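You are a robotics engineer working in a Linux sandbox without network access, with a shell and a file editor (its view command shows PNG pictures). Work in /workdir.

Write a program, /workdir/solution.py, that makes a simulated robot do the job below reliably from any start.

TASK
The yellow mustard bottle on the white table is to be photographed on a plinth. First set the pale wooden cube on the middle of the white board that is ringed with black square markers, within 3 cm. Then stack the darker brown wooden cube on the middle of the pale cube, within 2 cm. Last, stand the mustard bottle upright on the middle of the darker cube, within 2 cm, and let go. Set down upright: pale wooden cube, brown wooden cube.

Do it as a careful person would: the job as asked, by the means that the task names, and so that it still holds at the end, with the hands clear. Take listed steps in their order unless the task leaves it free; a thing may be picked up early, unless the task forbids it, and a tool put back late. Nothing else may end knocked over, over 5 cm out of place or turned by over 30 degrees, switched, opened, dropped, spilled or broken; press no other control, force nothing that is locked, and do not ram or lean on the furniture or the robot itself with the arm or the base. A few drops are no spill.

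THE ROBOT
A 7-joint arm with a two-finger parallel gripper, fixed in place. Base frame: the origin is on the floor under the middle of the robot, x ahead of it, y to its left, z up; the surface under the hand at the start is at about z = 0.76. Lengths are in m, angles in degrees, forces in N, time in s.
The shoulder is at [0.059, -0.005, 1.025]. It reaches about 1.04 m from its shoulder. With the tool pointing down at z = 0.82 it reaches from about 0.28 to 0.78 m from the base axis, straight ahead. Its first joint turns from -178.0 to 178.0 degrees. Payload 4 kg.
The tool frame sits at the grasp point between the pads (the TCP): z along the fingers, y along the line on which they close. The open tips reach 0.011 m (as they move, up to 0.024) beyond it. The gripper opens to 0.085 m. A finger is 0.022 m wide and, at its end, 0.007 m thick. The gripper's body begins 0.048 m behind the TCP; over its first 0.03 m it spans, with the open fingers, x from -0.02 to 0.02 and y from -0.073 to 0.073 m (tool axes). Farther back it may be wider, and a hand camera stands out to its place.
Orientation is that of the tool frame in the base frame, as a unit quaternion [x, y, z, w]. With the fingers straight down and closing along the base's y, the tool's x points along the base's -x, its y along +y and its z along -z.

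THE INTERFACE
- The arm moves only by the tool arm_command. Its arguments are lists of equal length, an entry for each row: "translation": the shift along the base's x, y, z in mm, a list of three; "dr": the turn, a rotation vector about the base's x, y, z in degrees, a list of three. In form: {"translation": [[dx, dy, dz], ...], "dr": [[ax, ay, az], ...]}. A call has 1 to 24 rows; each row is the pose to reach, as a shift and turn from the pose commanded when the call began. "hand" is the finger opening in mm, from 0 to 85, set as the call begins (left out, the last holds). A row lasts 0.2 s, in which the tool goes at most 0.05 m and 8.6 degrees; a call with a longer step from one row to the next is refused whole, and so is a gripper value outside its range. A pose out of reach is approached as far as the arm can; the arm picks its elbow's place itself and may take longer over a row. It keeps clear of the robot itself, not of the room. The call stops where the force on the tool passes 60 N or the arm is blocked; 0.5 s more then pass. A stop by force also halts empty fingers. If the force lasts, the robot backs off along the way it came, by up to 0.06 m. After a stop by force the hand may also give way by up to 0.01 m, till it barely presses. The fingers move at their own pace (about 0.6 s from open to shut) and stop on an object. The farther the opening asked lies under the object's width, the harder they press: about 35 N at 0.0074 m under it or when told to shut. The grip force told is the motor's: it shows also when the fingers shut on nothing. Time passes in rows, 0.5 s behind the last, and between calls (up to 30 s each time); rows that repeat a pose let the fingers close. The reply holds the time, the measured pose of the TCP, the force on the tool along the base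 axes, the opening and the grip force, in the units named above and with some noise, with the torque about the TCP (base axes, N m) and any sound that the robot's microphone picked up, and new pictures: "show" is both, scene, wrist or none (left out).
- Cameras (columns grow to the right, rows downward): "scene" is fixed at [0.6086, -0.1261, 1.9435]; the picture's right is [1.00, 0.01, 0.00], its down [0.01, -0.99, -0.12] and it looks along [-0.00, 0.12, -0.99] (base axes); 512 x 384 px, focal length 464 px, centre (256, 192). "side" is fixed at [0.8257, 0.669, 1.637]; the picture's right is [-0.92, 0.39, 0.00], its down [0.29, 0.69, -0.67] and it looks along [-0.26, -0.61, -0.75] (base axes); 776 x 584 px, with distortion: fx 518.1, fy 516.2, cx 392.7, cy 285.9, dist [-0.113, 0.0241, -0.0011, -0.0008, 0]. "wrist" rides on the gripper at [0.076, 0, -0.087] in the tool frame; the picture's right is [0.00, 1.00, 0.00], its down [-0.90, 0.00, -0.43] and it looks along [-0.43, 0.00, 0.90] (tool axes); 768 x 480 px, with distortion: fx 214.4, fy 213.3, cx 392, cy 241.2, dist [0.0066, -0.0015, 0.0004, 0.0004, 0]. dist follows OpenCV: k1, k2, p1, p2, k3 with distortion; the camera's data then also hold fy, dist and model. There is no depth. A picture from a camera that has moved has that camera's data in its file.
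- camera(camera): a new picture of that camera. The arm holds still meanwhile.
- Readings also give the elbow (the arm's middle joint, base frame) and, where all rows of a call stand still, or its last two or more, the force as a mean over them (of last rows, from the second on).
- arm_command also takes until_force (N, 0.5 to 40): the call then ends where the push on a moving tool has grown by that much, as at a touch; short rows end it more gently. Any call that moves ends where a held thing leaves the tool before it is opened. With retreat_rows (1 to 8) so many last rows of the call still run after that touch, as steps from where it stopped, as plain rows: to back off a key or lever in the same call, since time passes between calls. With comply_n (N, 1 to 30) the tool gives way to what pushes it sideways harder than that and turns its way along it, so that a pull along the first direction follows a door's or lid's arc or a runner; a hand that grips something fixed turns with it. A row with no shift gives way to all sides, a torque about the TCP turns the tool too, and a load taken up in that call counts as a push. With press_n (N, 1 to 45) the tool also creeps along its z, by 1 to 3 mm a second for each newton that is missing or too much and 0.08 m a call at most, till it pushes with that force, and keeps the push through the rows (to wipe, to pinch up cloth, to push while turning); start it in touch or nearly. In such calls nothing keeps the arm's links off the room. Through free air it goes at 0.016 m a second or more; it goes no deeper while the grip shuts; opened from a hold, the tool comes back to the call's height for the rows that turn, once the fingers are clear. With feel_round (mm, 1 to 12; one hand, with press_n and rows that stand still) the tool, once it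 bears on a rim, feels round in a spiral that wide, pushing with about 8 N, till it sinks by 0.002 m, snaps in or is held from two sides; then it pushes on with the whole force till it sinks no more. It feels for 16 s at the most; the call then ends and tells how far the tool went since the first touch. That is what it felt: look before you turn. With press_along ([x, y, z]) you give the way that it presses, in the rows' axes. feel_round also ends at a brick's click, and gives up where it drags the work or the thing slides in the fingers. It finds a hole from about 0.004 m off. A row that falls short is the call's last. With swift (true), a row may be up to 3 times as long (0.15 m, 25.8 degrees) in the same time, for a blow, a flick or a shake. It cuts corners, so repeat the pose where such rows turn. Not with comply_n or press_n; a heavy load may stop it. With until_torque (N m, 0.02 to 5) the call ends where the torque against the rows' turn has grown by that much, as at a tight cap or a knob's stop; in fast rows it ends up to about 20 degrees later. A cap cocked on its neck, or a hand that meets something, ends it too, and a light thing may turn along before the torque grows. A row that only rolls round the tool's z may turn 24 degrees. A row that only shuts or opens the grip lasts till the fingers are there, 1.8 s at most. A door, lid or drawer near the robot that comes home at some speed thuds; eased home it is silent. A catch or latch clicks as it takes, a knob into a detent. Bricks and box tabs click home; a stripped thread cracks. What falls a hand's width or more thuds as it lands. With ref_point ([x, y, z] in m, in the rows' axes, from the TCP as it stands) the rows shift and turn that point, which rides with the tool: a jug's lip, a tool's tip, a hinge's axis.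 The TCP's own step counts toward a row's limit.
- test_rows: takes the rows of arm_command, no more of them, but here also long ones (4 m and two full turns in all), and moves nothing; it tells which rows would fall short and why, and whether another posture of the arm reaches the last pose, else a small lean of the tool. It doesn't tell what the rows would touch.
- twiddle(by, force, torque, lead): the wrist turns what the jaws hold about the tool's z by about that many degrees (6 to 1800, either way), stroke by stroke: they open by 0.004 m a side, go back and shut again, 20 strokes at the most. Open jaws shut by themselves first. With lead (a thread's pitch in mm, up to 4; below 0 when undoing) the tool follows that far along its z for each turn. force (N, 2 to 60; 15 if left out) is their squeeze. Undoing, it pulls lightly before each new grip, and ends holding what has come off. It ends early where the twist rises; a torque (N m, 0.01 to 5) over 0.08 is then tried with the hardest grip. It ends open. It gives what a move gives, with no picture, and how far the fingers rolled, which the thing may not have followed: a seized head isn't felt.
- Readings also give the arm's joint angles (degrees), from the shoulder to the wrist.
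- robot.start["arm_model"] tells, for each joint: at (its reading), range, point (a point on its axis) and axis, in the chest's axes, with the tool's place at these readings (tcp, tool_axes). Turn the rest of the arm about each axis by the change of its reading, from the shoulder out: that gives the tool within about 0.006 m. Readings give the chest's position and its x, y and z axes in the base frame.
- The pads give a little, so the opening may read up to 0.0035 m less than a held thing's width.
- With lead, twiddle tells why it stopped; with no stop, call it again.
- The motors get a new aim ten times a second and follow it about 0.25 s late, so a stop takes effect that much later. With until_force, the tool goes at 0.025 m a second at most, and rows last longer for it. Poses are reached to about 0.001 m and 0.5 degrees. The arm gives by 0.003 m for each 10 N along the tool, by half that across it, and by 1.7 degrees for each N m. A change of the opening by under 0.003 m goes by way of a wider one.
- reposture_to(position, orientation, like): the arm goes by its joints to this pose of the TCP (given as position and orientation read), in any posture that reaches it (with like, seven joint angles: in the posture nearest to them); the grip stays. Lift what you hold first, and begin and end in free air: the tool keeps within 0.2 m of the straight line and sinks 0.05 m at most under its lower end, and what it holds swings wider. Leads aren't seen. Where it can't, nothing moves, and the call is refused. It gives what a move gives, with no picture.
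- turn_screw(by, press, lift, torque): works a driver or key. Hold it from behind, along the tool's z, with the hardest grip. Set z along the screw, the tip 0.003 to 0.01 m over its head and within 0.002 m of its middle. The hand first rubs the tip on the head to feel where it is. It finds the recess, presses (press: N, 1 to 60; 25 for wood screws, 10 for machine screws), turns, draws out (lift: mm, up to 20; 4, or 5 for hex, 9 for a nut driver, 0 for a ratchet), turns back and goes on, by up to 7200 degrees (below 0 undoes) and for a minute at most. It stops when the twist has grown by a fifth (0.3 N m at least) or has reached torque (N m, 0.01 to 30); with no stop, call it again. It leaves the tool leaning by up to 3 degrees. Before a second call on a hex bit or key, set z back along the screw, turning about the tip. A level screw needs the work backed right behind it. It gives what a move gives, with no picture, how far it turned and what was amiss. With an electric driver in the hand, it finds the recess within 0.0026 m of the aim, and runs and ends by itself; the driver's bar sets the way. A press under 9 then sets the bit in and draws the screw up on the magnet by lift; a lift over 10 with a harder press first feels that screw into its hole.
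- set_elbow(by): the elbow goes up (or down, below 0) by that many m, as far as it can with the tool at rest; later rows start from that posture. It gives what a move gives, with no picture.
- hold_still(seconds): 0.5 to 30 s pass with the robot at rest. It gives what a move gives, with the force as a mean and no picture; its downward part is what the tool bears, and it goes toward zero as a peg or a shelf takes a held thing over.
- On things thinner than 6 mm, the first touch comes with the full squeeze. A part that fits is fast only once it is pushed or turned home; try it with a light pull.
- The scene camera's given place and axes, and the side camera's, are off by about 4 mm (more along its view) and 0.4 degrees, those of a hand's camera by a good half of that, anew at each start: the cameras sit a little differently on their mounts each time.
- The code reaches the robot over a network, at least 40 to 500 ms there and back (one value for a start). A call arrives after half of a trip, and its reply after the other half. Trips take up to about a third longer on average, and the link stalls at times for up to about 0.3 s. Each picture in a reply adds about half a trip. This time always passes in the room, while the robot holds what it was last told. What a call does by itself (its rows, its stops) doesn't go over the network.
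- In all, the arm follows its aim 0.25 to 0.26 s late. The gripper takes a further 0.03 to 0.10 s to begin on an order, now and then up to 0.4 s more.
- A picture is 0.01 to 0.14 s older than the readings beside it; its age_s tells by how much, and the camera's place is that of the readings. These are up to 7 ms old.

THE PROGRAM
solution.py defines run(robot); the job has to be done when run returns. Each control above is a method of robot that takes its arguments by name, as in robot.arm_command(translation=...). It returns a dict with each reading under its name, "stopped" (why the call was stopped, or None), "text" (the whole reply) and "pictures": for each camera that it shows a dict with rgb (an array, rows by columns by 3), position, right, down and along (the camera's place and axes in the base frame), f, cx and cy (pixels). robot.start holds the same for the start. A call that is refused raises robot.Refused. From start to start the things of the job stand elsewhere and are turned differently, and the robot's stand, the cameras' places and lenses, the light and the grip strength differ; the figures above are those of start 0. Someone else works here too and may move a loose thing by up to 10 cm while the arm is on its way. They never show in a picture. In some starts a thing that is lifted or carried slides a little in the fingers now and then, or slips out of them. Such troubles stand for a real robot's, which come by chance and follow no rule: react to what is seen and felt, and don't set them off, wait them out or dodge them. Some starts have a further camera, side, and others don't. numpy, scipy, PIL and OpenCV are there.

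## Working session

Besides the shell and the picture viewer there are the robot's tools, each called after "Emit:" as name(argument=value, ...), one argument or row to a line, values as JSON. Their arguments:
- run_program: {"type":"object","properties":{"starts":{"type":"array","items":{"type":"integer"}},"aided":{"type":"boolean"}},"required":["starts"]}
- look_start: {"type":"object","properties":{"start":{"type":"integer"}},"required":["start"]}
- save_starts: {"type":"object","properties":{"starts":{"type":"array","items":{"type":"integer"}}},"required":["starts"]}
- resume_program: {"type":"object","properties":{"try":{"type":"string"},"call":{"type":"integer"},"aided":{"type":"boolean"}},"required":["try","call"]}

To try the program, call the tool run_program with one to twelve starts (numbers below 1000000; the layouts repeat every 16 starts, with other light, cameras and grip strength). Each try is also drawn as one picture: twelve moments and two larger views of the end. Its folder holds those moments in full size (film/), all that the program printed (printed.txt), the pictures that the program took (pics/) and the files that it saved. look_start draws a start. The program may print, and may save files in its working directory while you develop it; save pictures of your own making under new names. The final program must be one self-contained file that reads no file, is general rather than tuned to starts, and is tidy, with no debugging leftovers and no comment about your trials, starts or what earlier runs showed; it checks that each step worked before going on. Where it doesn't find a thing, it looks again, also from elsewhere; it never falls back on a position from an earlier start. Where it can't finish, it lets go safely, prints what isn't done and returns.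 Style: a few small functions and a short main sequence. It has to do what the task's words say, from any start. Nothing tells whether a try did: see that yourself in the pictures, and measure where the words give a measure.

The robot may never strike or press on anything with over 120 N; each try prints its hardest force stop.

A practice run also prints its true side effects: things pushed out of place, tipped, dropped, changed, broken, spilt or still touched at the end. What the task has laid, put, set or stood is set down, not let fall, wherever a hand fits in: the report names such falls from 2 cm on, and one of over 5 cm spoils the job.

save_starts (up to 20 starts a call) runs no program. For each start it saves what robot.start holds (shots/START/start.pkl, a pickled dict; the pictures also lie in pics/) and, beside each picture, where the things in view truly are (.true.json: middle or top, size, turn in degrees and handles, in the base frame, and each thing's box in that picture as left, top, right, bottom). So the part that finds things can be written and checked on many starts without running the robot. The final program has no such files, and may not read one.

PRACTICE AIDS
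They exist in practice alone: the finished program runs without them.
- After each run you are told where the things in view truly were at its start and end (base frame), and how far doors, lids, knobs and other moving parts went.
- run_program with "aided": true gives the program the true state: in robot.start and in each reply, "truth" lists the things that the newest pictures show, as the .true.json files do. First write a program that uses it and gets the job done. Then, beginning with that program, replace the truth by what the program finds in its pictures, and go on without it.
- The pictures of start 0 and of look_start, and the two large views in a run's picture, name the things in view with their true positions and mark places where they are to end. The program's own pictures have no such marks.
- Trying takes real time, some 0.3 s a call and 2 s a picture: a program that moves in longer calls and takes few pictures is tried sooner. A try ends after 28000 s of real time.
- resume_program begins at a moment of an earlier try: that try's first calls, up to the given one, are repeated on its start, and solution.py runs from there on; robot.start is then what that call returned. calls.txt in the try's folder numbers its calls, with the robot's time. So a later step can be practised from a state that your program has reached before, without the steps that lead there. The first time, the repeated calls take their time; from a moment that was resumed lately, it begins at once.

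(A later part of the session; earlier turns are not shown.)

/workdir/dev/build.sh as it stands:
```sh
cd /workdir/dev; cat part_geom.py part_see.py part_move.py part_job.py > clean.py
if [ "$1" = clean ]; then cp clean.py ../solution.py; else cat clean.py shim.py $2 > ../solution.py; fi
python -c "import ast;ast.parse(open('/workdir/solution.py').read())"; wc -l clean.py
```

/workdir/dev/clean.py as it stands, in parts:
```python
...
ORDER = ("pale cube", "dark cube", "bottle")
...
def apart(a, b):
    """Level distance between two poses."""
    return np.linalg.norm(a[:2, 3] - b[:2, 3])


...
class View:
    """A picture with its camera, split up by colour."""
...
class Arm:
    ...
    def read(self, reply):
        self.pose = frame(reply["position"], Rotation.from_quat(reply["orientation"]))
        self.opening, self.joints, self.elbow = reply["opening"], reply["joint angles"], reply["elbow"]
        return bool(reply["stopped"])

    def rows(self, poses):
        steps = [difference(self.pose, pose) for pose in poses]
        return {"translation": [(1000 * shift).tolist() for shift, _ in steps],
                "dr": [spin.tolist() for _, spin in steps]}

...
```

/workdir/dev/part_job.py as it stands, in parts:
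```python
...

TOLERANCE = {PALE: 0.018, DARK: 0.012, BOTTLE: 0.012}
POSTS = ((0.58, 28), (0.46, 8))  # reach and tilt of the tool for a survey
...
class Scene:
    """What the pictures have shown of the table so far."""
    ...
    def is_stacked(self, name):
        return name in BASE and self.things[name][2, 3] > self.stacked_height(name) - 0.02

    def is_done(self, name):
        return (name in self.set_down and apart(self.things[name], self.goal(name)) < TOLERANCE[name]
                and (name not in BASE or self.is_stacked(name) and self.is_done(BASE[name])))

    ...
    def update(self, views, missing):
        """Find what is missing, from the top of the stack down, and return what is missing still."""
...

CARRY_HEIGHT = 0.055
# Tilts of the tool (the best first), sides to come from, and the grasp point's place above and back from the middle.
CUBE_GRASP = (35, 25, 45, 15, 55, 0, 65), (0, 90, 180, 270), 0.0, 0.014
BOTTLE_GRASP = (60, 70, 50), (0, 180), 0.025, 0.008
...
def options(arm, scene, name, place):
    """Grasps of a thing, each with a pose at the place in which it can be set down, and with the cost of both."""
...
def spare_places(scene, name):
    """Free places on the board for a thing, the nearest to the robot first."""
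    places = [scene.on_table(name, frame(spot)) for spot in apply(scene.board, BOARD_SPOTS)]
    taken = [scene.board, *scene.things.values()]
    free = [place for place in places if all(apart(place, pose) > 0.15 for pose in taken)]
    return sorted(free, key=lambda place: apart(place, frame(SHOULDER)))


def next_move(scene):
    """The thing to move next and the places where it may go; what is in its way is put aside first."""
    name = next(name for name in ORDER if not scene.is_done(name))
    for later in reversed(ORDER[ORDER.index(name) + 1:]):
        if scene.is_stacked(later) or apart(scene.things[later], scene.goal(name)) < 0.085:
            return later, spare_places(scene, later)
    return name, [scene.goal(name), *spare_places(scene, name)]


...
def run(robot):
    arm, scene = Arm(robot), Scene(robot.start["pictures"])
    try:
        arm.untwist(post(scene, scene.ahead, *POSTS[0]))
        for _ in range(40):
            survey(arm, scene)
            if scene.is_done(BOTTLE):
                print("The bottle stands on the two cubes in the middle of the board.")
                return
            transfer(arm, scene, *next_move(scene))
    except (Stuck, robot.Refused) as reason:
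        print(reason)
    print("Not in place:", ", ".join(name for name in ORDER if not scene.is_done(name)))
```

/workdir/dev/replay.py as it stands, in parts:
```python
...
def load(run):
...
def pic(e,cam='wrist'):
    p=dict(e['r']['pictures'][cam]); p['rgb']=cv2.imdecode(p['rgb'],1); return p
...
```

Emit:
run_program(
  starts=[400,403,405,408,413,415],
  aided=true,
)

```text
start 400: the program ran to its end; ended at 679 s after 348 calls; force stops 0; side effects: none; picture: runs/018_start400/film.png
truly, at the start (base frame, m): pale wooden cube middle [0.455, 0.167, 0.792], turned -118.0 degrees; marker board top [0.869, -0.011, 0.763], turned -2.0 degrees; dark wooden cube middle [0.449, -0.262, 0.79], turned -98.0 degrees; mustard bottle middle [0.814, 0.178, 0.843], turned 0.0 degrees; soup can middle [0.504, 0.3, 0.811], turned 0.0 degrees; nozzle cap middle [0.814, 0.178, 0.932], turned 0.0 degrees
truly, at the end (base frame, m): pale wooden cube middle [0.872, -0.013, 0.795], turned 179.0 degrees; marker board top [0.869, -0.011, 0.763], turned -2.0 degrees; dark wooden cube middle [0.872, -0.013, 0.857], turned -91.0 degrees; mustard bottle middle [0.873, -0.014, 0.967], turned -2.0 degrees; nozzle cap middle [0.873, -0.014, 1.056], turned -2.0 degrees; soup can middle [0.504, 0.3, 0.811], turned 0.0 degrees
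The bottle stands on the two cubes in the middle of the board.

start 403: the program ran to its end; ended at 652 s after 419 calls; force stops 0; side effects: none; picture: runs/018_start403/film.png
truly, at the start (base frame, m): pale wooden cube middle [0.299, 0.279, 0.792], turned 118.0 degrees; marker board top [0.237, 0.755, 0.763], turned 88.0 degrees; dark wooden cube middle [0.351, 0.456, 0.79], turned 142.0 degrees; mustard bottle middle [0.036, 0.835, 0.843], turned 90.0 degrees; soup can middle [-0.075, 0.39, 0.811], turned 90.0 degrees
truly, at the end (base frame, m): pale wooden cube middle [0.237, 0.756, 0.795], turned 77.0 degrees; marker board top [0.237, 0.755, 0.763], turned 88.0 degrees; dark wooden cube middle [0.235, 0.758, 0.857], turned 167.0 degrees; mustard bottle middle [0.235, 0.759, 0.967], turned 74.0 degrees; nozzle cap middle [0.235, 0.759, 1.056], turned 74.0 degrees; soup can middle [-0.075, 0.39, 0.811], turned 90.0 degrees
The bottle stands on the two cubes in the middle of the board.

start 405: the program ran to its end; ended at 575 s after 344 calls; force stops 0; side effects: none; picture: runs/018_start405/film.png
truly, at the start (base frame, m): pale wooden cube middle [0.351, 0.072, 0.792], turned -156.0 degrees; marker board top [0.755, -0.099, 0.763], turned -2.0 degrees; dark wooden cube middle [0.448, -0.016, 0.79], turned -57.0 degrees; mustard bottle middle [0.721, 0.082, 0.843], turned 0.0 degrees; soup can middle [0.39, 0.212, 0.811], turned 0.0 degrees; nozzle cap middle [0.721, 0.082, 0.932], turned 0.0 degrees
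truly, at the end (base frame, m): pale wooden cube middle [0.757, -0.097, 0.795], turned 82.0 degrees; marker board top [0.755, -0.099, 0.763], turned -2.0 degrees; dark wooden cube middle [0.757, -0.093, 0.857], turned -7.0 degrees; mustard bottle middle [0.758, -0.092, 0.967], turned -6.0 degrees; nozzle cap middle [0.758, -0.092, 1.056], turned -6.0 degrees; soup can middle [0.39, 0.212, 0.811], turned 0.0 degrees; marker board middle [0.755, -0.099, 0.761], turned -2.0 degrees
The bottle stands on the two cubes in the middle of the board.

start 408: the program ran to its end; ended at 370 s after 215 calls; force stops 0; side effects: block dark tipped; block dark was dropped, not set down; picture: runs/018_start408/film.png
truly, at the start (base frame, m): pale wooden cube middle [0.073, 0.639, 0.792], turned 171.0 degrees; marker board top [0.443, 0.696, 0.763], turned 43.0 degrees; dark wooden cube middle [0.373, 0.222, 0.79], turned -21.0 degrees; mustard bottle middle [0.301, 0.754, 0.843], turned 45.0 degrees; soup can middle [-0.036, 0.658, 0.811], turned 45.0 degrees
truly, at the end (base frame, m): pale wooden cube middle [0.446, 0.694, 0.795], turned 150.0 degrees; marker board top [0.443, 0.696, 0.763], turned 43.0 degrees; dark wooden cube middle [0.386, 0.792, 0.792], turned 39.0 degrees; mustard bottle middle [0.301, 0.754, 0.843], turned 45.0 degrees; nozzle cap middle [0.301, 0.754, 0.932], turned 45.0 degrees
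The pale cube slipped out of the fingers.
The pale cube slipped out of the fingers.
The dark cube slipped out of the fingers.
The dark cube slipped out of the fingers.
I see no way to move the dark cube.
Not in place: dark cube, bottle

start 413: the program ran to its end; ended at 588 s after 364 calls; force stops 0; side effects: none; picture: runs/018_start413/film.png
truly, at the start (base frame, m): pale wooden cube middle [0.311, 0.537, 0.792], turned 58.0 degrees; marker board top [0.675, 0.588, 0.763], turned 43.0 degrees; dark wooden cube middle [0.506, 0.194, 0.79], turned -133.0 degrees; mustard bottle middle [0.416, 0.732, 0.843], turned 45.0 degrees
truly, at the end (base frame, m): pale wooden cube middle [0.676, 0.588, 0.795], turned -46.0 degrees; marker board top [0.675, 0.588, 0.763], turned 43.0 degrees; dark wooden cube middle [0.676, 0.589, 0.857], turned -136.0 degrees; mustard bottle middle [0.677, 0.588, 0.967], turned 44.0 degrees; nozzle cap middle [0.677, 0.588, 1.056], turned 44.0 degrees; soup can middle [0.197, 0.55, 0.811], turned 45.0 degrees
The bottle stands on the two cubes in the middle of the board.

start 415: the program ran to its end; ended at 679 s after 380 calls; force stops 0; side effects: none; picture: runs/018_start415/film.png
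truly, at the start (base frame, m): pale wooden cube middle [0.366, 0.261, 0.792], turned -145.0 degrees; marker board top [0.518, 0.62, 0.763], turned 43.0 degrees; dark wooden cube middle [0.505, 0.16, 0.79], turned 180.0 degrees; mustard bottle middle [0.318, 0.561, 0.843], turned 45.0 degrees; nozzle cap middle [0.318, 0.561, 0.932], turned 45.0 degrees
truly, at the end (base frame, m): pale wooden cube middle [0.518, 0.622, 0.795], turned 114.0 degrees; marker board top [0.518, 0.62, 0.763], turned 43.0 degrees; dark wooden cube middle [0.519, 0.623, 0.857], turned -141.0 degrees; mustard bottle middle [0.52, 0.627, 0.967], turned 54.0 degrees; nozzle cap middle [0.52, 0.627, 1.056], turned 54.0 degrees
The pale cube slipped out of the fingers.
The bottle stands on the two cubes in the middle of the board.
```

```bash
cd /workdir; awk '/FORCED/{f=1} f' runs/018_start408/dev.txt | grep -v set_elbow | cut -c1-170 | grep -v "short:" | head -50; grep -c "short:" runs/018_start408/dev.txt; grep "short:" runs/018_start408/dev.txt | tail -3; grep -h APPROACH runs/018_*/dev.txt | awk '{print $4,$5,$6,$7,$8,$9,$10}' | grep bottle | tr '\n' ';'
```

```text
[186 321s] FORCED REDO
[187 326s]    reposture_to [25.6, 21.8, -54.0, 75.2, 19.4, 84.0, -15.7] -> [59.1, 14.3, -2.3, 76.7, 0.4, 81.2, 0.0] clock: 325.9 | position: [0.2829, 0.4027, 1.121] | ori
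[188 326s] PLAN dark cube grasp [ 0.439  0.693  0.867 61.337 35.   ] rel 0 rest [0.444 0.699 0.855] 0.2s
[193 334s]  locate dark cube err [ 2. -0. -2.] yaw 0 tilt 0/0 score 1.49/1 0.0s
[194 334s]  locate dark cube err [ 2. -0. -2.] yaw 0 tilt 0/0 score 1.48/1 0.0s
[195 334s] PLAN dark cube grasp [ 0.439  0.692  0.867 61.308 35.   ] rel 0 rest [0.444 0.699 0.855] 0.3s
[202 347s] APPROACH dark cube True [1.56 1.96 1.95]
[203 350s] PICK dark cube True score 1.96/3 0.058 [60.7, 53.4, -0.9, 66.1, 1.0, 25.5, -0.4] 0.0017
[203 350s] WAY 2 [12, 12] 0.3s
[205 352s]  held dark cube err [ 57. -93. 120.] yaw 22 tilt 0/90 score -0.07/3 slide 0 open 0.048 foot 0.120 0.1s
[206 354s]    stop: stopped in row 1: the held thing left the tool; the commanded pose is  [-0.4, 0.0, 0.3] 0.0
[206 354s] SET dark cube False [0.444 0.699 0.855] [60.6, 49.6, -1.2, 63.2, 1.1, 32.0, -0.4]
[215 369s]  board board err [ 1. -1. -1.] yaw 0 tilt 0/0
[215 369s]  locate can err [-2.  1.  1.] yaw -39 tilt 0/0 score 0.50/2 0.1s
[215 369s]  locate bottle err [ 1.  1. -2.] yaw -1 tilt 0/0 score 0.77/1 0.1s
[215 369s]  locate dark cube err [ 1.  0. -1.] yaw -0 tilt 0/90 score 0.62/28 1.1s
[215 369s]  locate pale cube err [ 2.  0. -2.] yaw -1 tilt 0/0 score 0.80/1 0.0s
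[215 369s] SURVEY {'pale cube': (True, 4), 'dark cube': (False, 116), 'bottle': (False, 93)} [57.9, 14.1, -4.0, 76.9, 0.9, 80.8, -0.9]
0
bottle True [0.58 0.52 0.61]  ;bottle True [0.61 0.41 0.61]  ;bottle True [0.54 0.45 0.6 ] ;bottle True [0.43 0.46 0.52]  ;bottle True [0.36 0.31 0.5 ] ;bottle True [0.39 0.34 0.54]  ;bottle True [0.55 0.47 0.55]  ;bottle True [0.4 0.42 0.52]  ;bottle True [0.41 0.4 0.48]  ;bottle True [0.37 0.43 0.57]  ;bottle True [0.44 0.39 0.57]  ;bottle True [0.34 0.31 0.49]  ;bottle True [0.39 0.35 0.54]  ;bottle True [0.54 0.44 0.61]  ;bottle True [0.54 0.43 0.61]  ;bottle True [0.47 0.42 0.51]  ;bottle True [0.39 0.33 0.49]  ;bottle True [0.46 0.41 0.55]  ;bottle True [0.49 0.37 0.53]  ;bottle True [0.48 0.34 0.54]  ;
```

View /workdir/runs/018_start408/film.png

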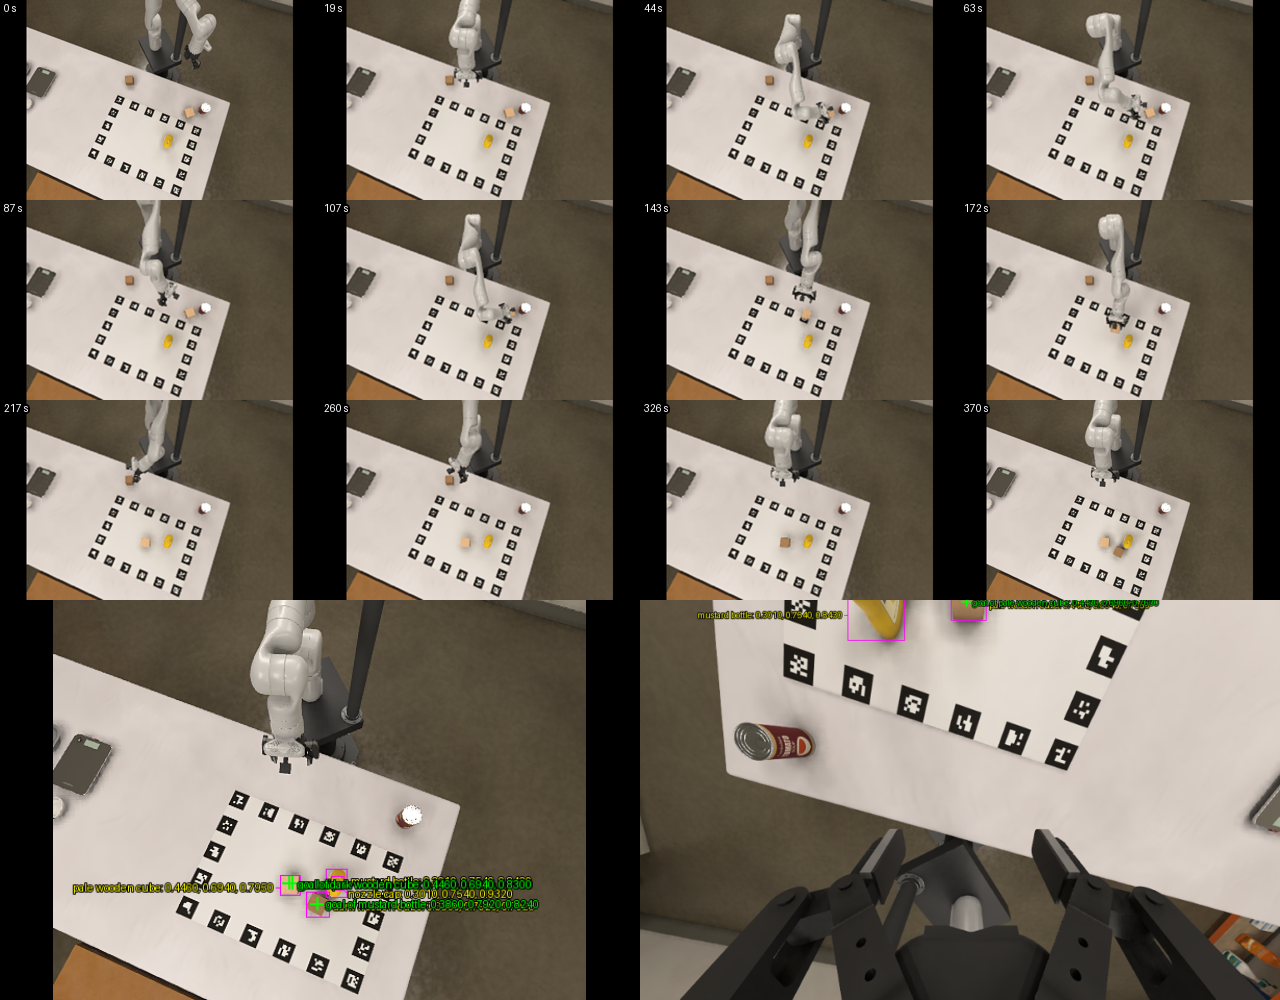

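```bash
cd /workdir; cat > dev/t_slip2.py <<'E'
import pickle,glob,sys,numpy as np,collections
W=('pale','dark','must'); rows=[]
for d in sorted(sum((glob.glob(a) for a in sys.argv[1:]),[])):
    try: log=pickle.load(open(d+'/calls.pkl','rb'))
    except FileNotFoundError: continue
    tr={}; held=None; pend=None
    for i,(m,kw,r) in enumerate(log):
        if not isinstance(r,dict): continue
        for t in r.get('truth',[]):
            if t['name'][:4] in W:
                tr[t['name'][:4]]=t
                if pend and t['name'][:4]==pend[0] and i>pend[-1]:
                    rows.append((*pend[:-1],round(np.linalg.norm(np.subtract(t['centre'],c0)[:2])*100),t['tilt'])); pend=None
        if 'position' not in r: continue
        if kw.get('hand')==0:
            held=min(tr,key=lambda n:np.linalg.norm(np.subtract(tr[n]['centre'],r['position']))); p0=np.array(r['position']); t0=r['clock']; op=r['opening']; c0=tr[held]['centre']
        elif kw.get('hand')==85: held=None
        elif held and r['opening']<op-.004:
            base={'dark':'pale','must':'dark'}.get(held)
            pend=(held,d[5:],round(r['clock']-t0,1),'up',round((r['position'][2]-p0[2])*100),'moved',round(np.linalg.norm((r['position']-p0)[:2])*100),'to base',base and round(np.linalg.norm(np.subtract(tr[base]['centre'],r['position'])[:2])*100),'landed',i); held=None
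print(len(rows),'times',sorted(r[2] for r in rows))
for r in rows:
    if r[4]>6 or r[6]>20 or (r[8] or 99)<15 or abs(r[10]-r[6])>7: print(*r)
E
python dev/t_slip2.py 'runs/00[7-9]_*' 'runs/01*'
```

```text
63 times [1.9, 2.1, 2.3, 2.3, 2.4, 2.5, 2.5, 2.5, 2.6, 2.6, 2.6, 2.6, 2.7, 2.7, 2.7, 2.7, 2.7, 2.7, 2.7, 2.8, 2.8, 2.8, 2.8, 2.8, 2.8, 2.8, 2.8, 3.0, 3.0, 3.0, 3.0, 3.2, 3.6, 3.6, 3.7, 4.1, 4.2, 4.4, 4.5, 4.6, 5.0, 5.1, 5.1, 5.3, 5.3, 5.5, 5.9, 6.0, 6.2, 6.2, 6.7, 6.8, 7.8, 8.2, 8.5, 9.1, 9.6, 12.3, 13.0, 13.0, 13.0, 13.7, 17.1]
pale 007_start0 6.7 up 6 moved 18 to base None landed 10 0
pale 008_start34 13.0 up 6 moved 34 to base None landed 34 4
pale 008_start35 6.0 up 8 moved 10 to base None landed 8 0
pale 008_start35 13.0 up 5 moved 40 to base None landed 35 0
dark 008_start42 8.5 up 6 moved 23 to base 26 landed 17 3
dark 008_start44 7.8 up 7 moved 22 to base 14 landed 14 0
dark 009_start59 13.0 up 8 moved 39 to base 13 landed 34 0
dark 011_start204 5.1 up 11 moved 9 to base 12 landed 5 0
dark 011_start205 17.1 up 12 moved 41 to base 4 landed 35 0
pale 011_start207 5.3 up 6 moved 12 to base None landed 4 0
pale 011_start208 12.3 up 6 moved 38 to base None landed 35 0
pale 011_start209 13.7 up 6 moved 32 to base None landed 31 0
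pale 011_start210 6.8 up 15 moved 7 to base None landed 4 0
pale 017_start393 8.2 up 6 moved 21 to base None landed 15 0
pale 017_start398 9.1 up 11 moved 19 to base None landed 13 0
pale 017_start398 3.2 up 7 moved 0 to base None landed 1 0
pale 018_start408 9.6 up 6 moved 21 to base None landed 17 0
dark 018_start408 2.1 up 6 moved 0 to base 1 landed 11 90
```

```bash
cd /workdir; python - <<'E'
import glob,re,numpy as np,collections
D=collections.defaultdict(list)
for f in glob.glob('runs/00[7-9]_*/dev.txt')+glob.glob('runs/01*/dev.txt'):
    for l in open(f):
        if 'SURVEY' in l:
            for n,d in re.findall(r"'([a-z ]+)': \((?:np\.)?\w+, (\d+)\)",l):
                if int(d)<30: D[n].append(int(d))
for n,v in D.items(): print(n,len(v),np.percentile(v,[50,90,99]),sorted(v)[-8:])
E
cd dev; python - <<'E'
def sub(f,a,b):
    s=open(f).read(); assert s.count(a)==1,(f,a); open(f,'w').write(s.replace(a,b))
sub('part_job.py','''def next_move(scene):
    """The thing to move next and the places where it may go; what is in its way is put aside first."""
    name = next(name for name in ORDER if not scene.is_done(name))
    for later in reversed(ORDER[ORDER.index(name) + 1:]):
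        if scene.is_stacked(later) or apart(scene.things[later], scene.goal(name)) < 0.085:
            return later, spare_places(scene, later)
    return name, [scene.goal(name), *spare_places(scene, name)]
''','''def next_move(arm, scene):
    """The thing to move next and the places where it may go; what is in its way is put aside first."""
    name = next(name for name in ORDER if not scene.is_done(name))
    goal = scene.goal(name)
    hemmed_in = all(cost == np.inf for cost, *_ in options(arm, scene, name, goal))
    for later in reversed(ORDER[ORDER.index(name) + 1:]):
        from_goal, from_thing = (apart(scene.things[later], pose) for pose in (goal, scene.things[name]))
        if scene.is_stacked(later) or from_goal < 0.085 or hemmed_in and min(from_goal, from_thing) < ELBOW_ROOM:
            return later, spare_places(scene, later)
    return name, [goal, *spare_places(scene, name)]
'''.replace('ELBOW_ROOM','HAND_ROOM'))
sub('part_job.py','all(apart(place, pose) > 0.15 for','all(apart(place, pose) > HAND_ROOM for')
sub('part_job.py','CARRY_HEIGHT = 0.055\n','CARRY_HEIGHT = 0.055\nHAND_ROOM = 0.15\n')
sub('part_job.py','next_move(scene))','next_move(arm, scene))')
E
sh build.sh
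```

```text
pale cube 215 [3.  4.6 6. ] [5, 5, 5, 6, 6, 6, 6, 6]
dark cube 132 [2. 4. 6.] [5, 5, 6, 6, 6, 6, 6, 6]
bottle 57 [3.   6.   8.44] [6, 6, 6, 7, 7, 7, 8, 9]
868 clean.py
```

```bash
cd /workdir/dev; sed -i 's/TOLERANCE = {PALE: 0.018, DARK: 0.012, BOTTLE: 0.012}/TOLERANCE = {PALE: 0.022, DARK: 0.014, BOTTLE: 0.014}  # what the task allows, less the error of seeing/' part_job.py; sh build.sh; python - <<'E'
exec(open('/workdir/dev/replay.py').read())
import warnings; warnings.simplefilter('error')
L=load('017_start301'); p=pic([e for e in L if e['m']=='camera'][0])
for rgb in (p['rgb']//2, p['rgb']*0, p['rgb']*0+255):
    v=View(dict(p,rgb=rgb)); sc=Scene({'a':dict(p,rgb=rgb)}); print(sc.update([v],{'board',*ORDER}))
E
awk 'length>120{print FILENAME": "FNR": "length}' clean.py
```

```text
868 clean.py
set()
{'pale cube', 'dark cube', 'bottle', 'board'}
{'pale cube', 'dark cube', 'bottle', 'board'}Exception ignored in: <_io.FileIO name='/workdir/runs/017_start301/calls.pkl' mode='rb' closefd=True>
Traceback (most recent call last):
  File "<string>", line 5, in load
ResourceWarning: unclosed file <_io.BufferedReader name='/workdir/runs/017_start301/calls.pkl'>
```

Emit:
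run_program(
  starts=[500,501,502,503,504,505,506,507,508,509,510,511],
  aided=true,
)

```text
start 500: the program ran to its end; ended at 199 s after 130 calls; force stops 0; side effects: none; picture: runs/019_start500/film.png
truly, at the start (base frame, m): pale wooden cube middle [0.31, -0.027, 0.792], turned 16.0 degrees; marker board top [0.83, -0.111, 0.763], turned -2.0 degrees; dark wooden cube middle [0.339, -0.167, 0.79], turned 128.0 degrees; mustard bottle middle [0.688, 0.213, 0.843], turned 0.0 degrees
truly, at the end (base frame, m): pale wooden cube middle [0.831, -0.112, 0.795], turned -98.0 degrees; marker board top [0.83, -0.111, 0.763], turned -2.0 degrees; dark wooden cube middle [0.832, -0.112, 0.857], turned 82.0 degrees; mustard bottle middle [0.832, -0.111, 0.967], turned -8.0 degrees; nozzle cap middle [0.832, -0.111, 1.056], turned -8.0 degrees; soup can middle [0.466, 0.2, 0.811], turned 0.0 degrees
The bottle stands on the two cubes in the middle of the board.

start 501: the program ran to its end; ended at 236 s after 142 calls; force stops 0; side effects: none; picture: runs/019_start501/film.png
truly, at the start (base frame, m): pale wooden cube middle [0.351, 0.072, 0.792], turned -156.0 degrees; marker board top [0.755, -0.099, 0.763], turned -2.0 degrees; dark wooden cube middle [0.448, -0.016, 0.79], turned -57.0 degrees; mustard bottle middle [0.721, 0.082, 0.843], turned 0.0 degrees; soup can middle [0.39, 0.212, 0.811], turned 0.0 degrees; nozzle cap middle [0.721, 0.082, 0.932], turned 0.0 degrees
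truly, at the end (base frame, m): pale wooden cube middle [0.753, -0.101, 0.795], turned -99.0 degrees; marker board top [0.755, -0.099, 0.763], turned -2.0 degrees; dark wooden cube middle [0.751, -0.1, 0.857], turned -8.0 degrees; mustard bottle middle [0.749, -0.097, 0.967], turned -11.0 degrees; nozzle cap middle [0.749, -0.097, 1.056], turned -11.0 degrees; marker board middle [0.755, -0.099, 0.761], turned -2.0 degrees; soup can middle [0.39, 0.212, 0.811], turned 0.0 degrees
The pale cube slipped out of the fingers.
The bottle stands on the two cubes in the middle of the board.

start 502: the program ran to its end; ended at 196 s after 124 calls; force stops 0; side effects: none; picture: runs/019_start502/film.png
truly, at the start (base frame, m): pale wooden cube middle [0.429, 0.048, 0.792], turned 32.0 degrees; marker board top [0.834, -0.111, 0.763], turned -2.0 degrees; dark wooden cube middle [0.497, -0.467, 0.79], turned -141.0 degrees; mustard bottle middle [0.612, 0.277, 0.84], turned 0.0 degrees
truly, at the end (base frame, m): pale wooden cube middle [0.836, -0.112, 0.795], turned 82.0 degrees; marker board top [0.834, -0.111, 0.763], turned -2.0 degrees; dark wooden cube middle [0.836, -0.111, 0.857], turned -98.0 degrees; mustard bottle middle [0.837, -0.108, 0.967], turned -10.0 degrees; nozzle cap middle [0.837, -0.108, 1.056], turned -10.0 degrees; soup can middle [0.47, 0.2, 0.811], turned 0.0 degrees
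truly, parts that move: scale power button slides from 0 (shut) to 2 (open) mm: -0 at the start, -0 to -0 on the way, -0 at the end
The bottle stands on the two cubes in the middle of the board.

start 503: the program ran to its end; ended at 374 s after 215 calls; force stops 0; side effects: none; picture: runs/019_start503/film.png
truly, at the start (base frame, m): pale wooden cube middle [0.25, 0.25, 0.792], turned -100.0 degrees; marker board top [0.61, 0.528, 0.763], turned 43.0 degrees; dark wooden cube middle [0.5, 0.085, 0.79], turned 117.0 degrees; mustard bottle middle [0.515, 0.631, 0.843], turned 45.0 degrees; nozzle cap middle [0.515, 0.631, 0.932], turned 45.0 degrees
truly, at the end (base frame, m): pale wooden cube middle [0.609, 0.529, 0.795], turned -46.0 degrees; marker board top [0.61, 0.528, 0.763], turned 43.0 degrees; dark wooden cube middle [0.608, 0.53, 0.857], turned -136.0 degrees; mustard bottle middle [0.611, 0.531, 0.967], turned 43.0 degrees; nozzle cap middle [0.611, 0.531, 1.056], turned 43.0 degrees; soup can middle [0.132, 0.491, 0.811], turned 45.0 degrees
The pale cube slipped out of the fingers.
The bottle stands on the two cubes in the middle of the board.

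start 504: the program ran to its end; ended at 289 s after 165 calls; force stops 0; side effects: none; picture: runs/019_start504/film.png
truly, at the start (base frame, m): pale wooden cube middle [0.073, 0.639, 0.792], turned 171.0 degrees; marker board top [0.443, 0.696, 0.763], turned 43.0 degrees; dark wooden cube middle [0.373, 0.222, 0.79], turned -21.0 degrees; mustard bottle middle [0.301, 0.754, 0.843], turned 45.0 degrees
truly, at the end (base frame, m): pale wooden cube middle [0.444, 0.696, 0.795], turned 61.0 degrees; marker board top [0.443, 0.696, 0.763], turned 43.0 degrees; dark wooden cube middle [0.445, 0.695, 0.857], turned 60.0 degrees; mustard bottle middle [0.444, 0.696, 0.967], turned 60.0 degrees; nozzle cap middle [0.444, 0.696, 1.056], turned 60.0 degrees
The dark cube slipped out of the fingers.
The bottle stands on the two cubes in the middle of the board.

start 505: the program ran to its end; ended at 216 s after 142 calls; force stops 0; side effects: none; picture: runs/019_start505/film.png
truly, at the start (base frame, m): pale wooden cube middle [0.246, 0.395, 0.792], turned -88.0 degrees; marker board top [0.554, 0.584, 0.763], turned 43.0 degrees; dark wooden cube middle [0.297, 0.222, 0.79], turned -175.0 degrees; mustard bottle middle [0.483, 0.728, 0.843], turned 45.0 degrees; soup can middle [0.076, 0.547, 0.811], turned 45.0 degrees
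truly, at the end (base frame, m): pale wooden cube middle [0.558, 0.582, 0.795], turned -131.0 degrees; marker board top [0.554, 0.584, 0.763], turned 43.0 degrees; dark wooden cube middle [0.558, 0.585, 0.857], turned -41.0 degrees; mustard bottle middle [0.561, 0.586, 0.967], turned 49.0 degrees; nozzle cap middle [0.561, 0.586, 1.056], turned 49.0 degrees
The bottle stands on the two cubes in the middle of the board.

start 506: the program ran to its end; ended at 417 s after 248 calls; force stops 0; side effects: none; picture: runs/019_start506/film.png
truly, at the start (base frame, m): pale wooden cube middle [0.265, 0.269, 0.792], turned -133.0 degrees; marker board top [0.664, 0.474, 0.763], turned 43.0 degrees; dark wooden cube middle [0.582, -0.012, 0.79], turned -44.0 degrees; mustard bottle middle [0.51, 0.75, 0.843], turned 45.0 degrees
truly, at the end (base frame, m): pale wooden cube middle [0.662, 0.474, 0.795], turned -51.0 degrees; marker board top [0.664, 0.474, 0.763], turned 43.0 degrees; dark wooden cube middle [0.662, 0.476, 0.857], turned -51.0 degrees; mustard bottle middle [0.669, 0.476, 0.967], turned 41.0 degrees; nozzle cap middle [0.67, 0.476, 1.056], turned 41.0 degrees; soup can middle [0.186, 0.436, 0.811], turned 45.0 degrees
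truly, parts that move: scale power button slides from 0 (shut) to 2 (open) mm: -0 at the start, -0 to -0 on the way, -0 at the end; kitchen scale tare button slides from 0 (shut) to 2 (open) mm: -0 at the start, -0 to -0 on the way, -0 at the end
The pale cube slipped out of the fingers.
The pale cube slipped out of the fingers.
The pale cube slipped out of the fingers.
The dark cube slipped out of the fingers.
The bottle stands on the two cubes in the middle of the board.

start 507: the program ran to its end; ended at 460 s after 256 calls; force stops 0; side effects: none; picture: runs/019_start507/film.png
truly, at the start (base frame, m): pale wooden cube middle [0.043, 0.569, 0.792], turned -159.0 degrees; marker board top [0.41, 0.728, 0.763], turned 43.0 degrees; dark wooden cube middle [0.47, 0.255, 0.79], turned -153.0 degrees; mustard bottle middle [0.269, 0.725, 0.843], turned 45.0 degrees; soup can middle [-0.068, 0.69, 0.811], turned 45.0 degrees; nozzle cap middle [0.269, 0.725, 0.932], turned 45.0 degrees
truly, at the end (base frame, m): pale wooden cube middle [0.409, 0.731, 0.795], turned 154.0 degrees; marker board top [0.41, 0.728, 0.763], turned 43.0 degrees; dark wooden cube middle [0.408, 0.734, 0.857], turned -116.0 degrees; mustard bottle middle [0.411, 0.737, 0.967], turned 66.0 degrees; nozzle cap middle [0.411, 0.737, 1.056], turned 66.0 degrees
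The pale cube slipped out of the fingers.
The pale cube slipped out of the fingers.
The pale cube slipped out of the fingers.
The dark cube slipped out of the fingers.
The bottle stands on the two cubes in the middle of the board.

start 508: the program ran to its end; ended at 187 s after 116 calls; force stops 0; side effects: none; picture: runs/019_start508/film.png
truly, at the start (base frame, m): pale wooden cube middle [0.464, 0.236, 0.792], turned 66.0 degrees; marker board top [0.707, 0.431, 0.763], turned 43.0 degrees; dark wooden cube middle [0.602, 0.067, 0.79], turned 75.0 degrees; mustard bottle middle [0.367, 0.496, 0.843], turned 45.0 degrees; nozzle cap middle [0.367, 0.496, 0.932], turned 45.0 degrees; soup can middle [0.228, 0.394, 0.811], turned 45.0 degrees
truly, at the end (base frame, m): pale wooden cube middle [0.708, 0.431, 0.795], turned 34.0 degrees; marker board top [0.707, 0.431, 0.763], turned 43.0 degrees; dark wooden cube middle [0.708, 0.434, 0.857], turned 123.0 degrees; mustard bottle middle [0.711, 0.435, 0.967], turned 34.0 degrees; nozzle cap middle [0.711, 0.435, 1.056], turned 34.0 degrees; soup can middle [0.228, 0.394, 0.811], turned 45.0 degrees
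The bottle stands on the two cubes in the middle of the board.

start 509: the program ran to its end; ended at 351 s after 221 calls; force stops 0; side effects: none; picture: runs/019_start509/film.png
truly, at the start (base frame, m): pale wooden cube middle [0.311, 0.537, 0.792], turned 58.0 degrees; marker board top [0.675, 0.588, 0.763], turned 43.0 degrees; dark wooden cube middle [0.506, 0.194, 0.79], turned -133.0 degrees; mustard bottle middle [0.416, 0.732, 0.843], turned 45.0 degrees
truly, at the end (base frame, m): pale wooden cube middle [0.676, 0.587, 0.795], turned 44.0 degrees; marker board top [0.675, 0.588, 0.763], turned 43.0 degrees; dark wooden cube middle [0.676, 0.587, 0.857], turned -46.0 degrees; mustard bottle middle [0.675, 0.587, 0.967], turned 44.0 degrees; nozzle cap middle [0.675, 0.587, 1.056], turned 44.0 degrees; soup can middle [0.197, 0.55, 0.811], turned 45.0 degrees
The pale cube slipped out of the fingers.
The pale cube slipped out of the fingers.
The dark cube slipped out of the fingers.
The bottle stands on the two cubes in the middle of the board.

start 510: the program ran to its end; ended at 216 s after 117 calls; force stops 0; side effects: none; picture: runs/019_start510/film.png
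truly, at the start (base frame, m): pale wooden cube middle [0.278, 0.097, 0.792], turned 115.0 degrees; marker board top [0.847, -0.011, 0.763], turned -2.0 degrees; dark wooden cube middle [0.516, -0.054, 0.79], turned -147.0 degrees; mustard bottle middle [0.694, 0.081, 0.843], turned 0.0 degrees; nozzle cap middle [0.694, 0.081, 0.932], turned 0.0 degrees
truly, at the end (base frame, m): pale wooden cube middle [0.851, -0.012, 0.795], turned 179.0 degrees; marker board top [0.847, -0.011, 0.763], turned -2.0 degrees; dark wooden cube middle [0.852, -0.014, 0.857], turned 179.0 degrees; mustard bottle middle [0.852, -0.014, 0.967], turned 0.0 degrees; nozzle cap middle [0.852, -0.014, 1.056], turned 0.0 degrees; soup can middle [0.483, 0.3, 0.811], turned 0.0 degrees
The bottle stands on the two cubes in the middle of the board.

start 511: the program ran to its end; ended at 295 s after 168 calls; force stops 0; side effects: none; picture: runs/019_start511/film.png
truly, at the start (base frame, m): pale wooden cube middle [0.366, 0.261, 0.792], turned -145.0 degrees; marker board top [0.518, 0.62, 0.763], turned 43.0 degrees; dark wooden cube middle [0.505, 0.16, 0.79], turned 180.0 degrees; mustard bottle middle [0.318, 0.561, 0.843], turned 45.0 degrees; nozzle cap middle [0.318, 0.561, 0.932], turned 45.0 degrees; soup can middle [0.04, 0.582, 0.811], turned 45.0 degrees
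truly, at the end (base frame, m): pale wooden cube middle [0.52, 0.62, 0.795], turned -127.0 degrees; marker board top [0.518, 0.62, 0.763], turned 43.0 degrees; dark wooden cube middle [0.52, 0.619, 0.857], turned -127.0 degrees; mustard bottle middle [0.513, 0.622, 0.967], turned 50.0 degrees; nozzle cap middle [0.513, 0.622, 1.056], turned 50.0 degrees
The pale cube slipped out of the fingers.
The pale cube slipped out of the fingers.
The bottle stands on the two cubes in the middle of the board.
```

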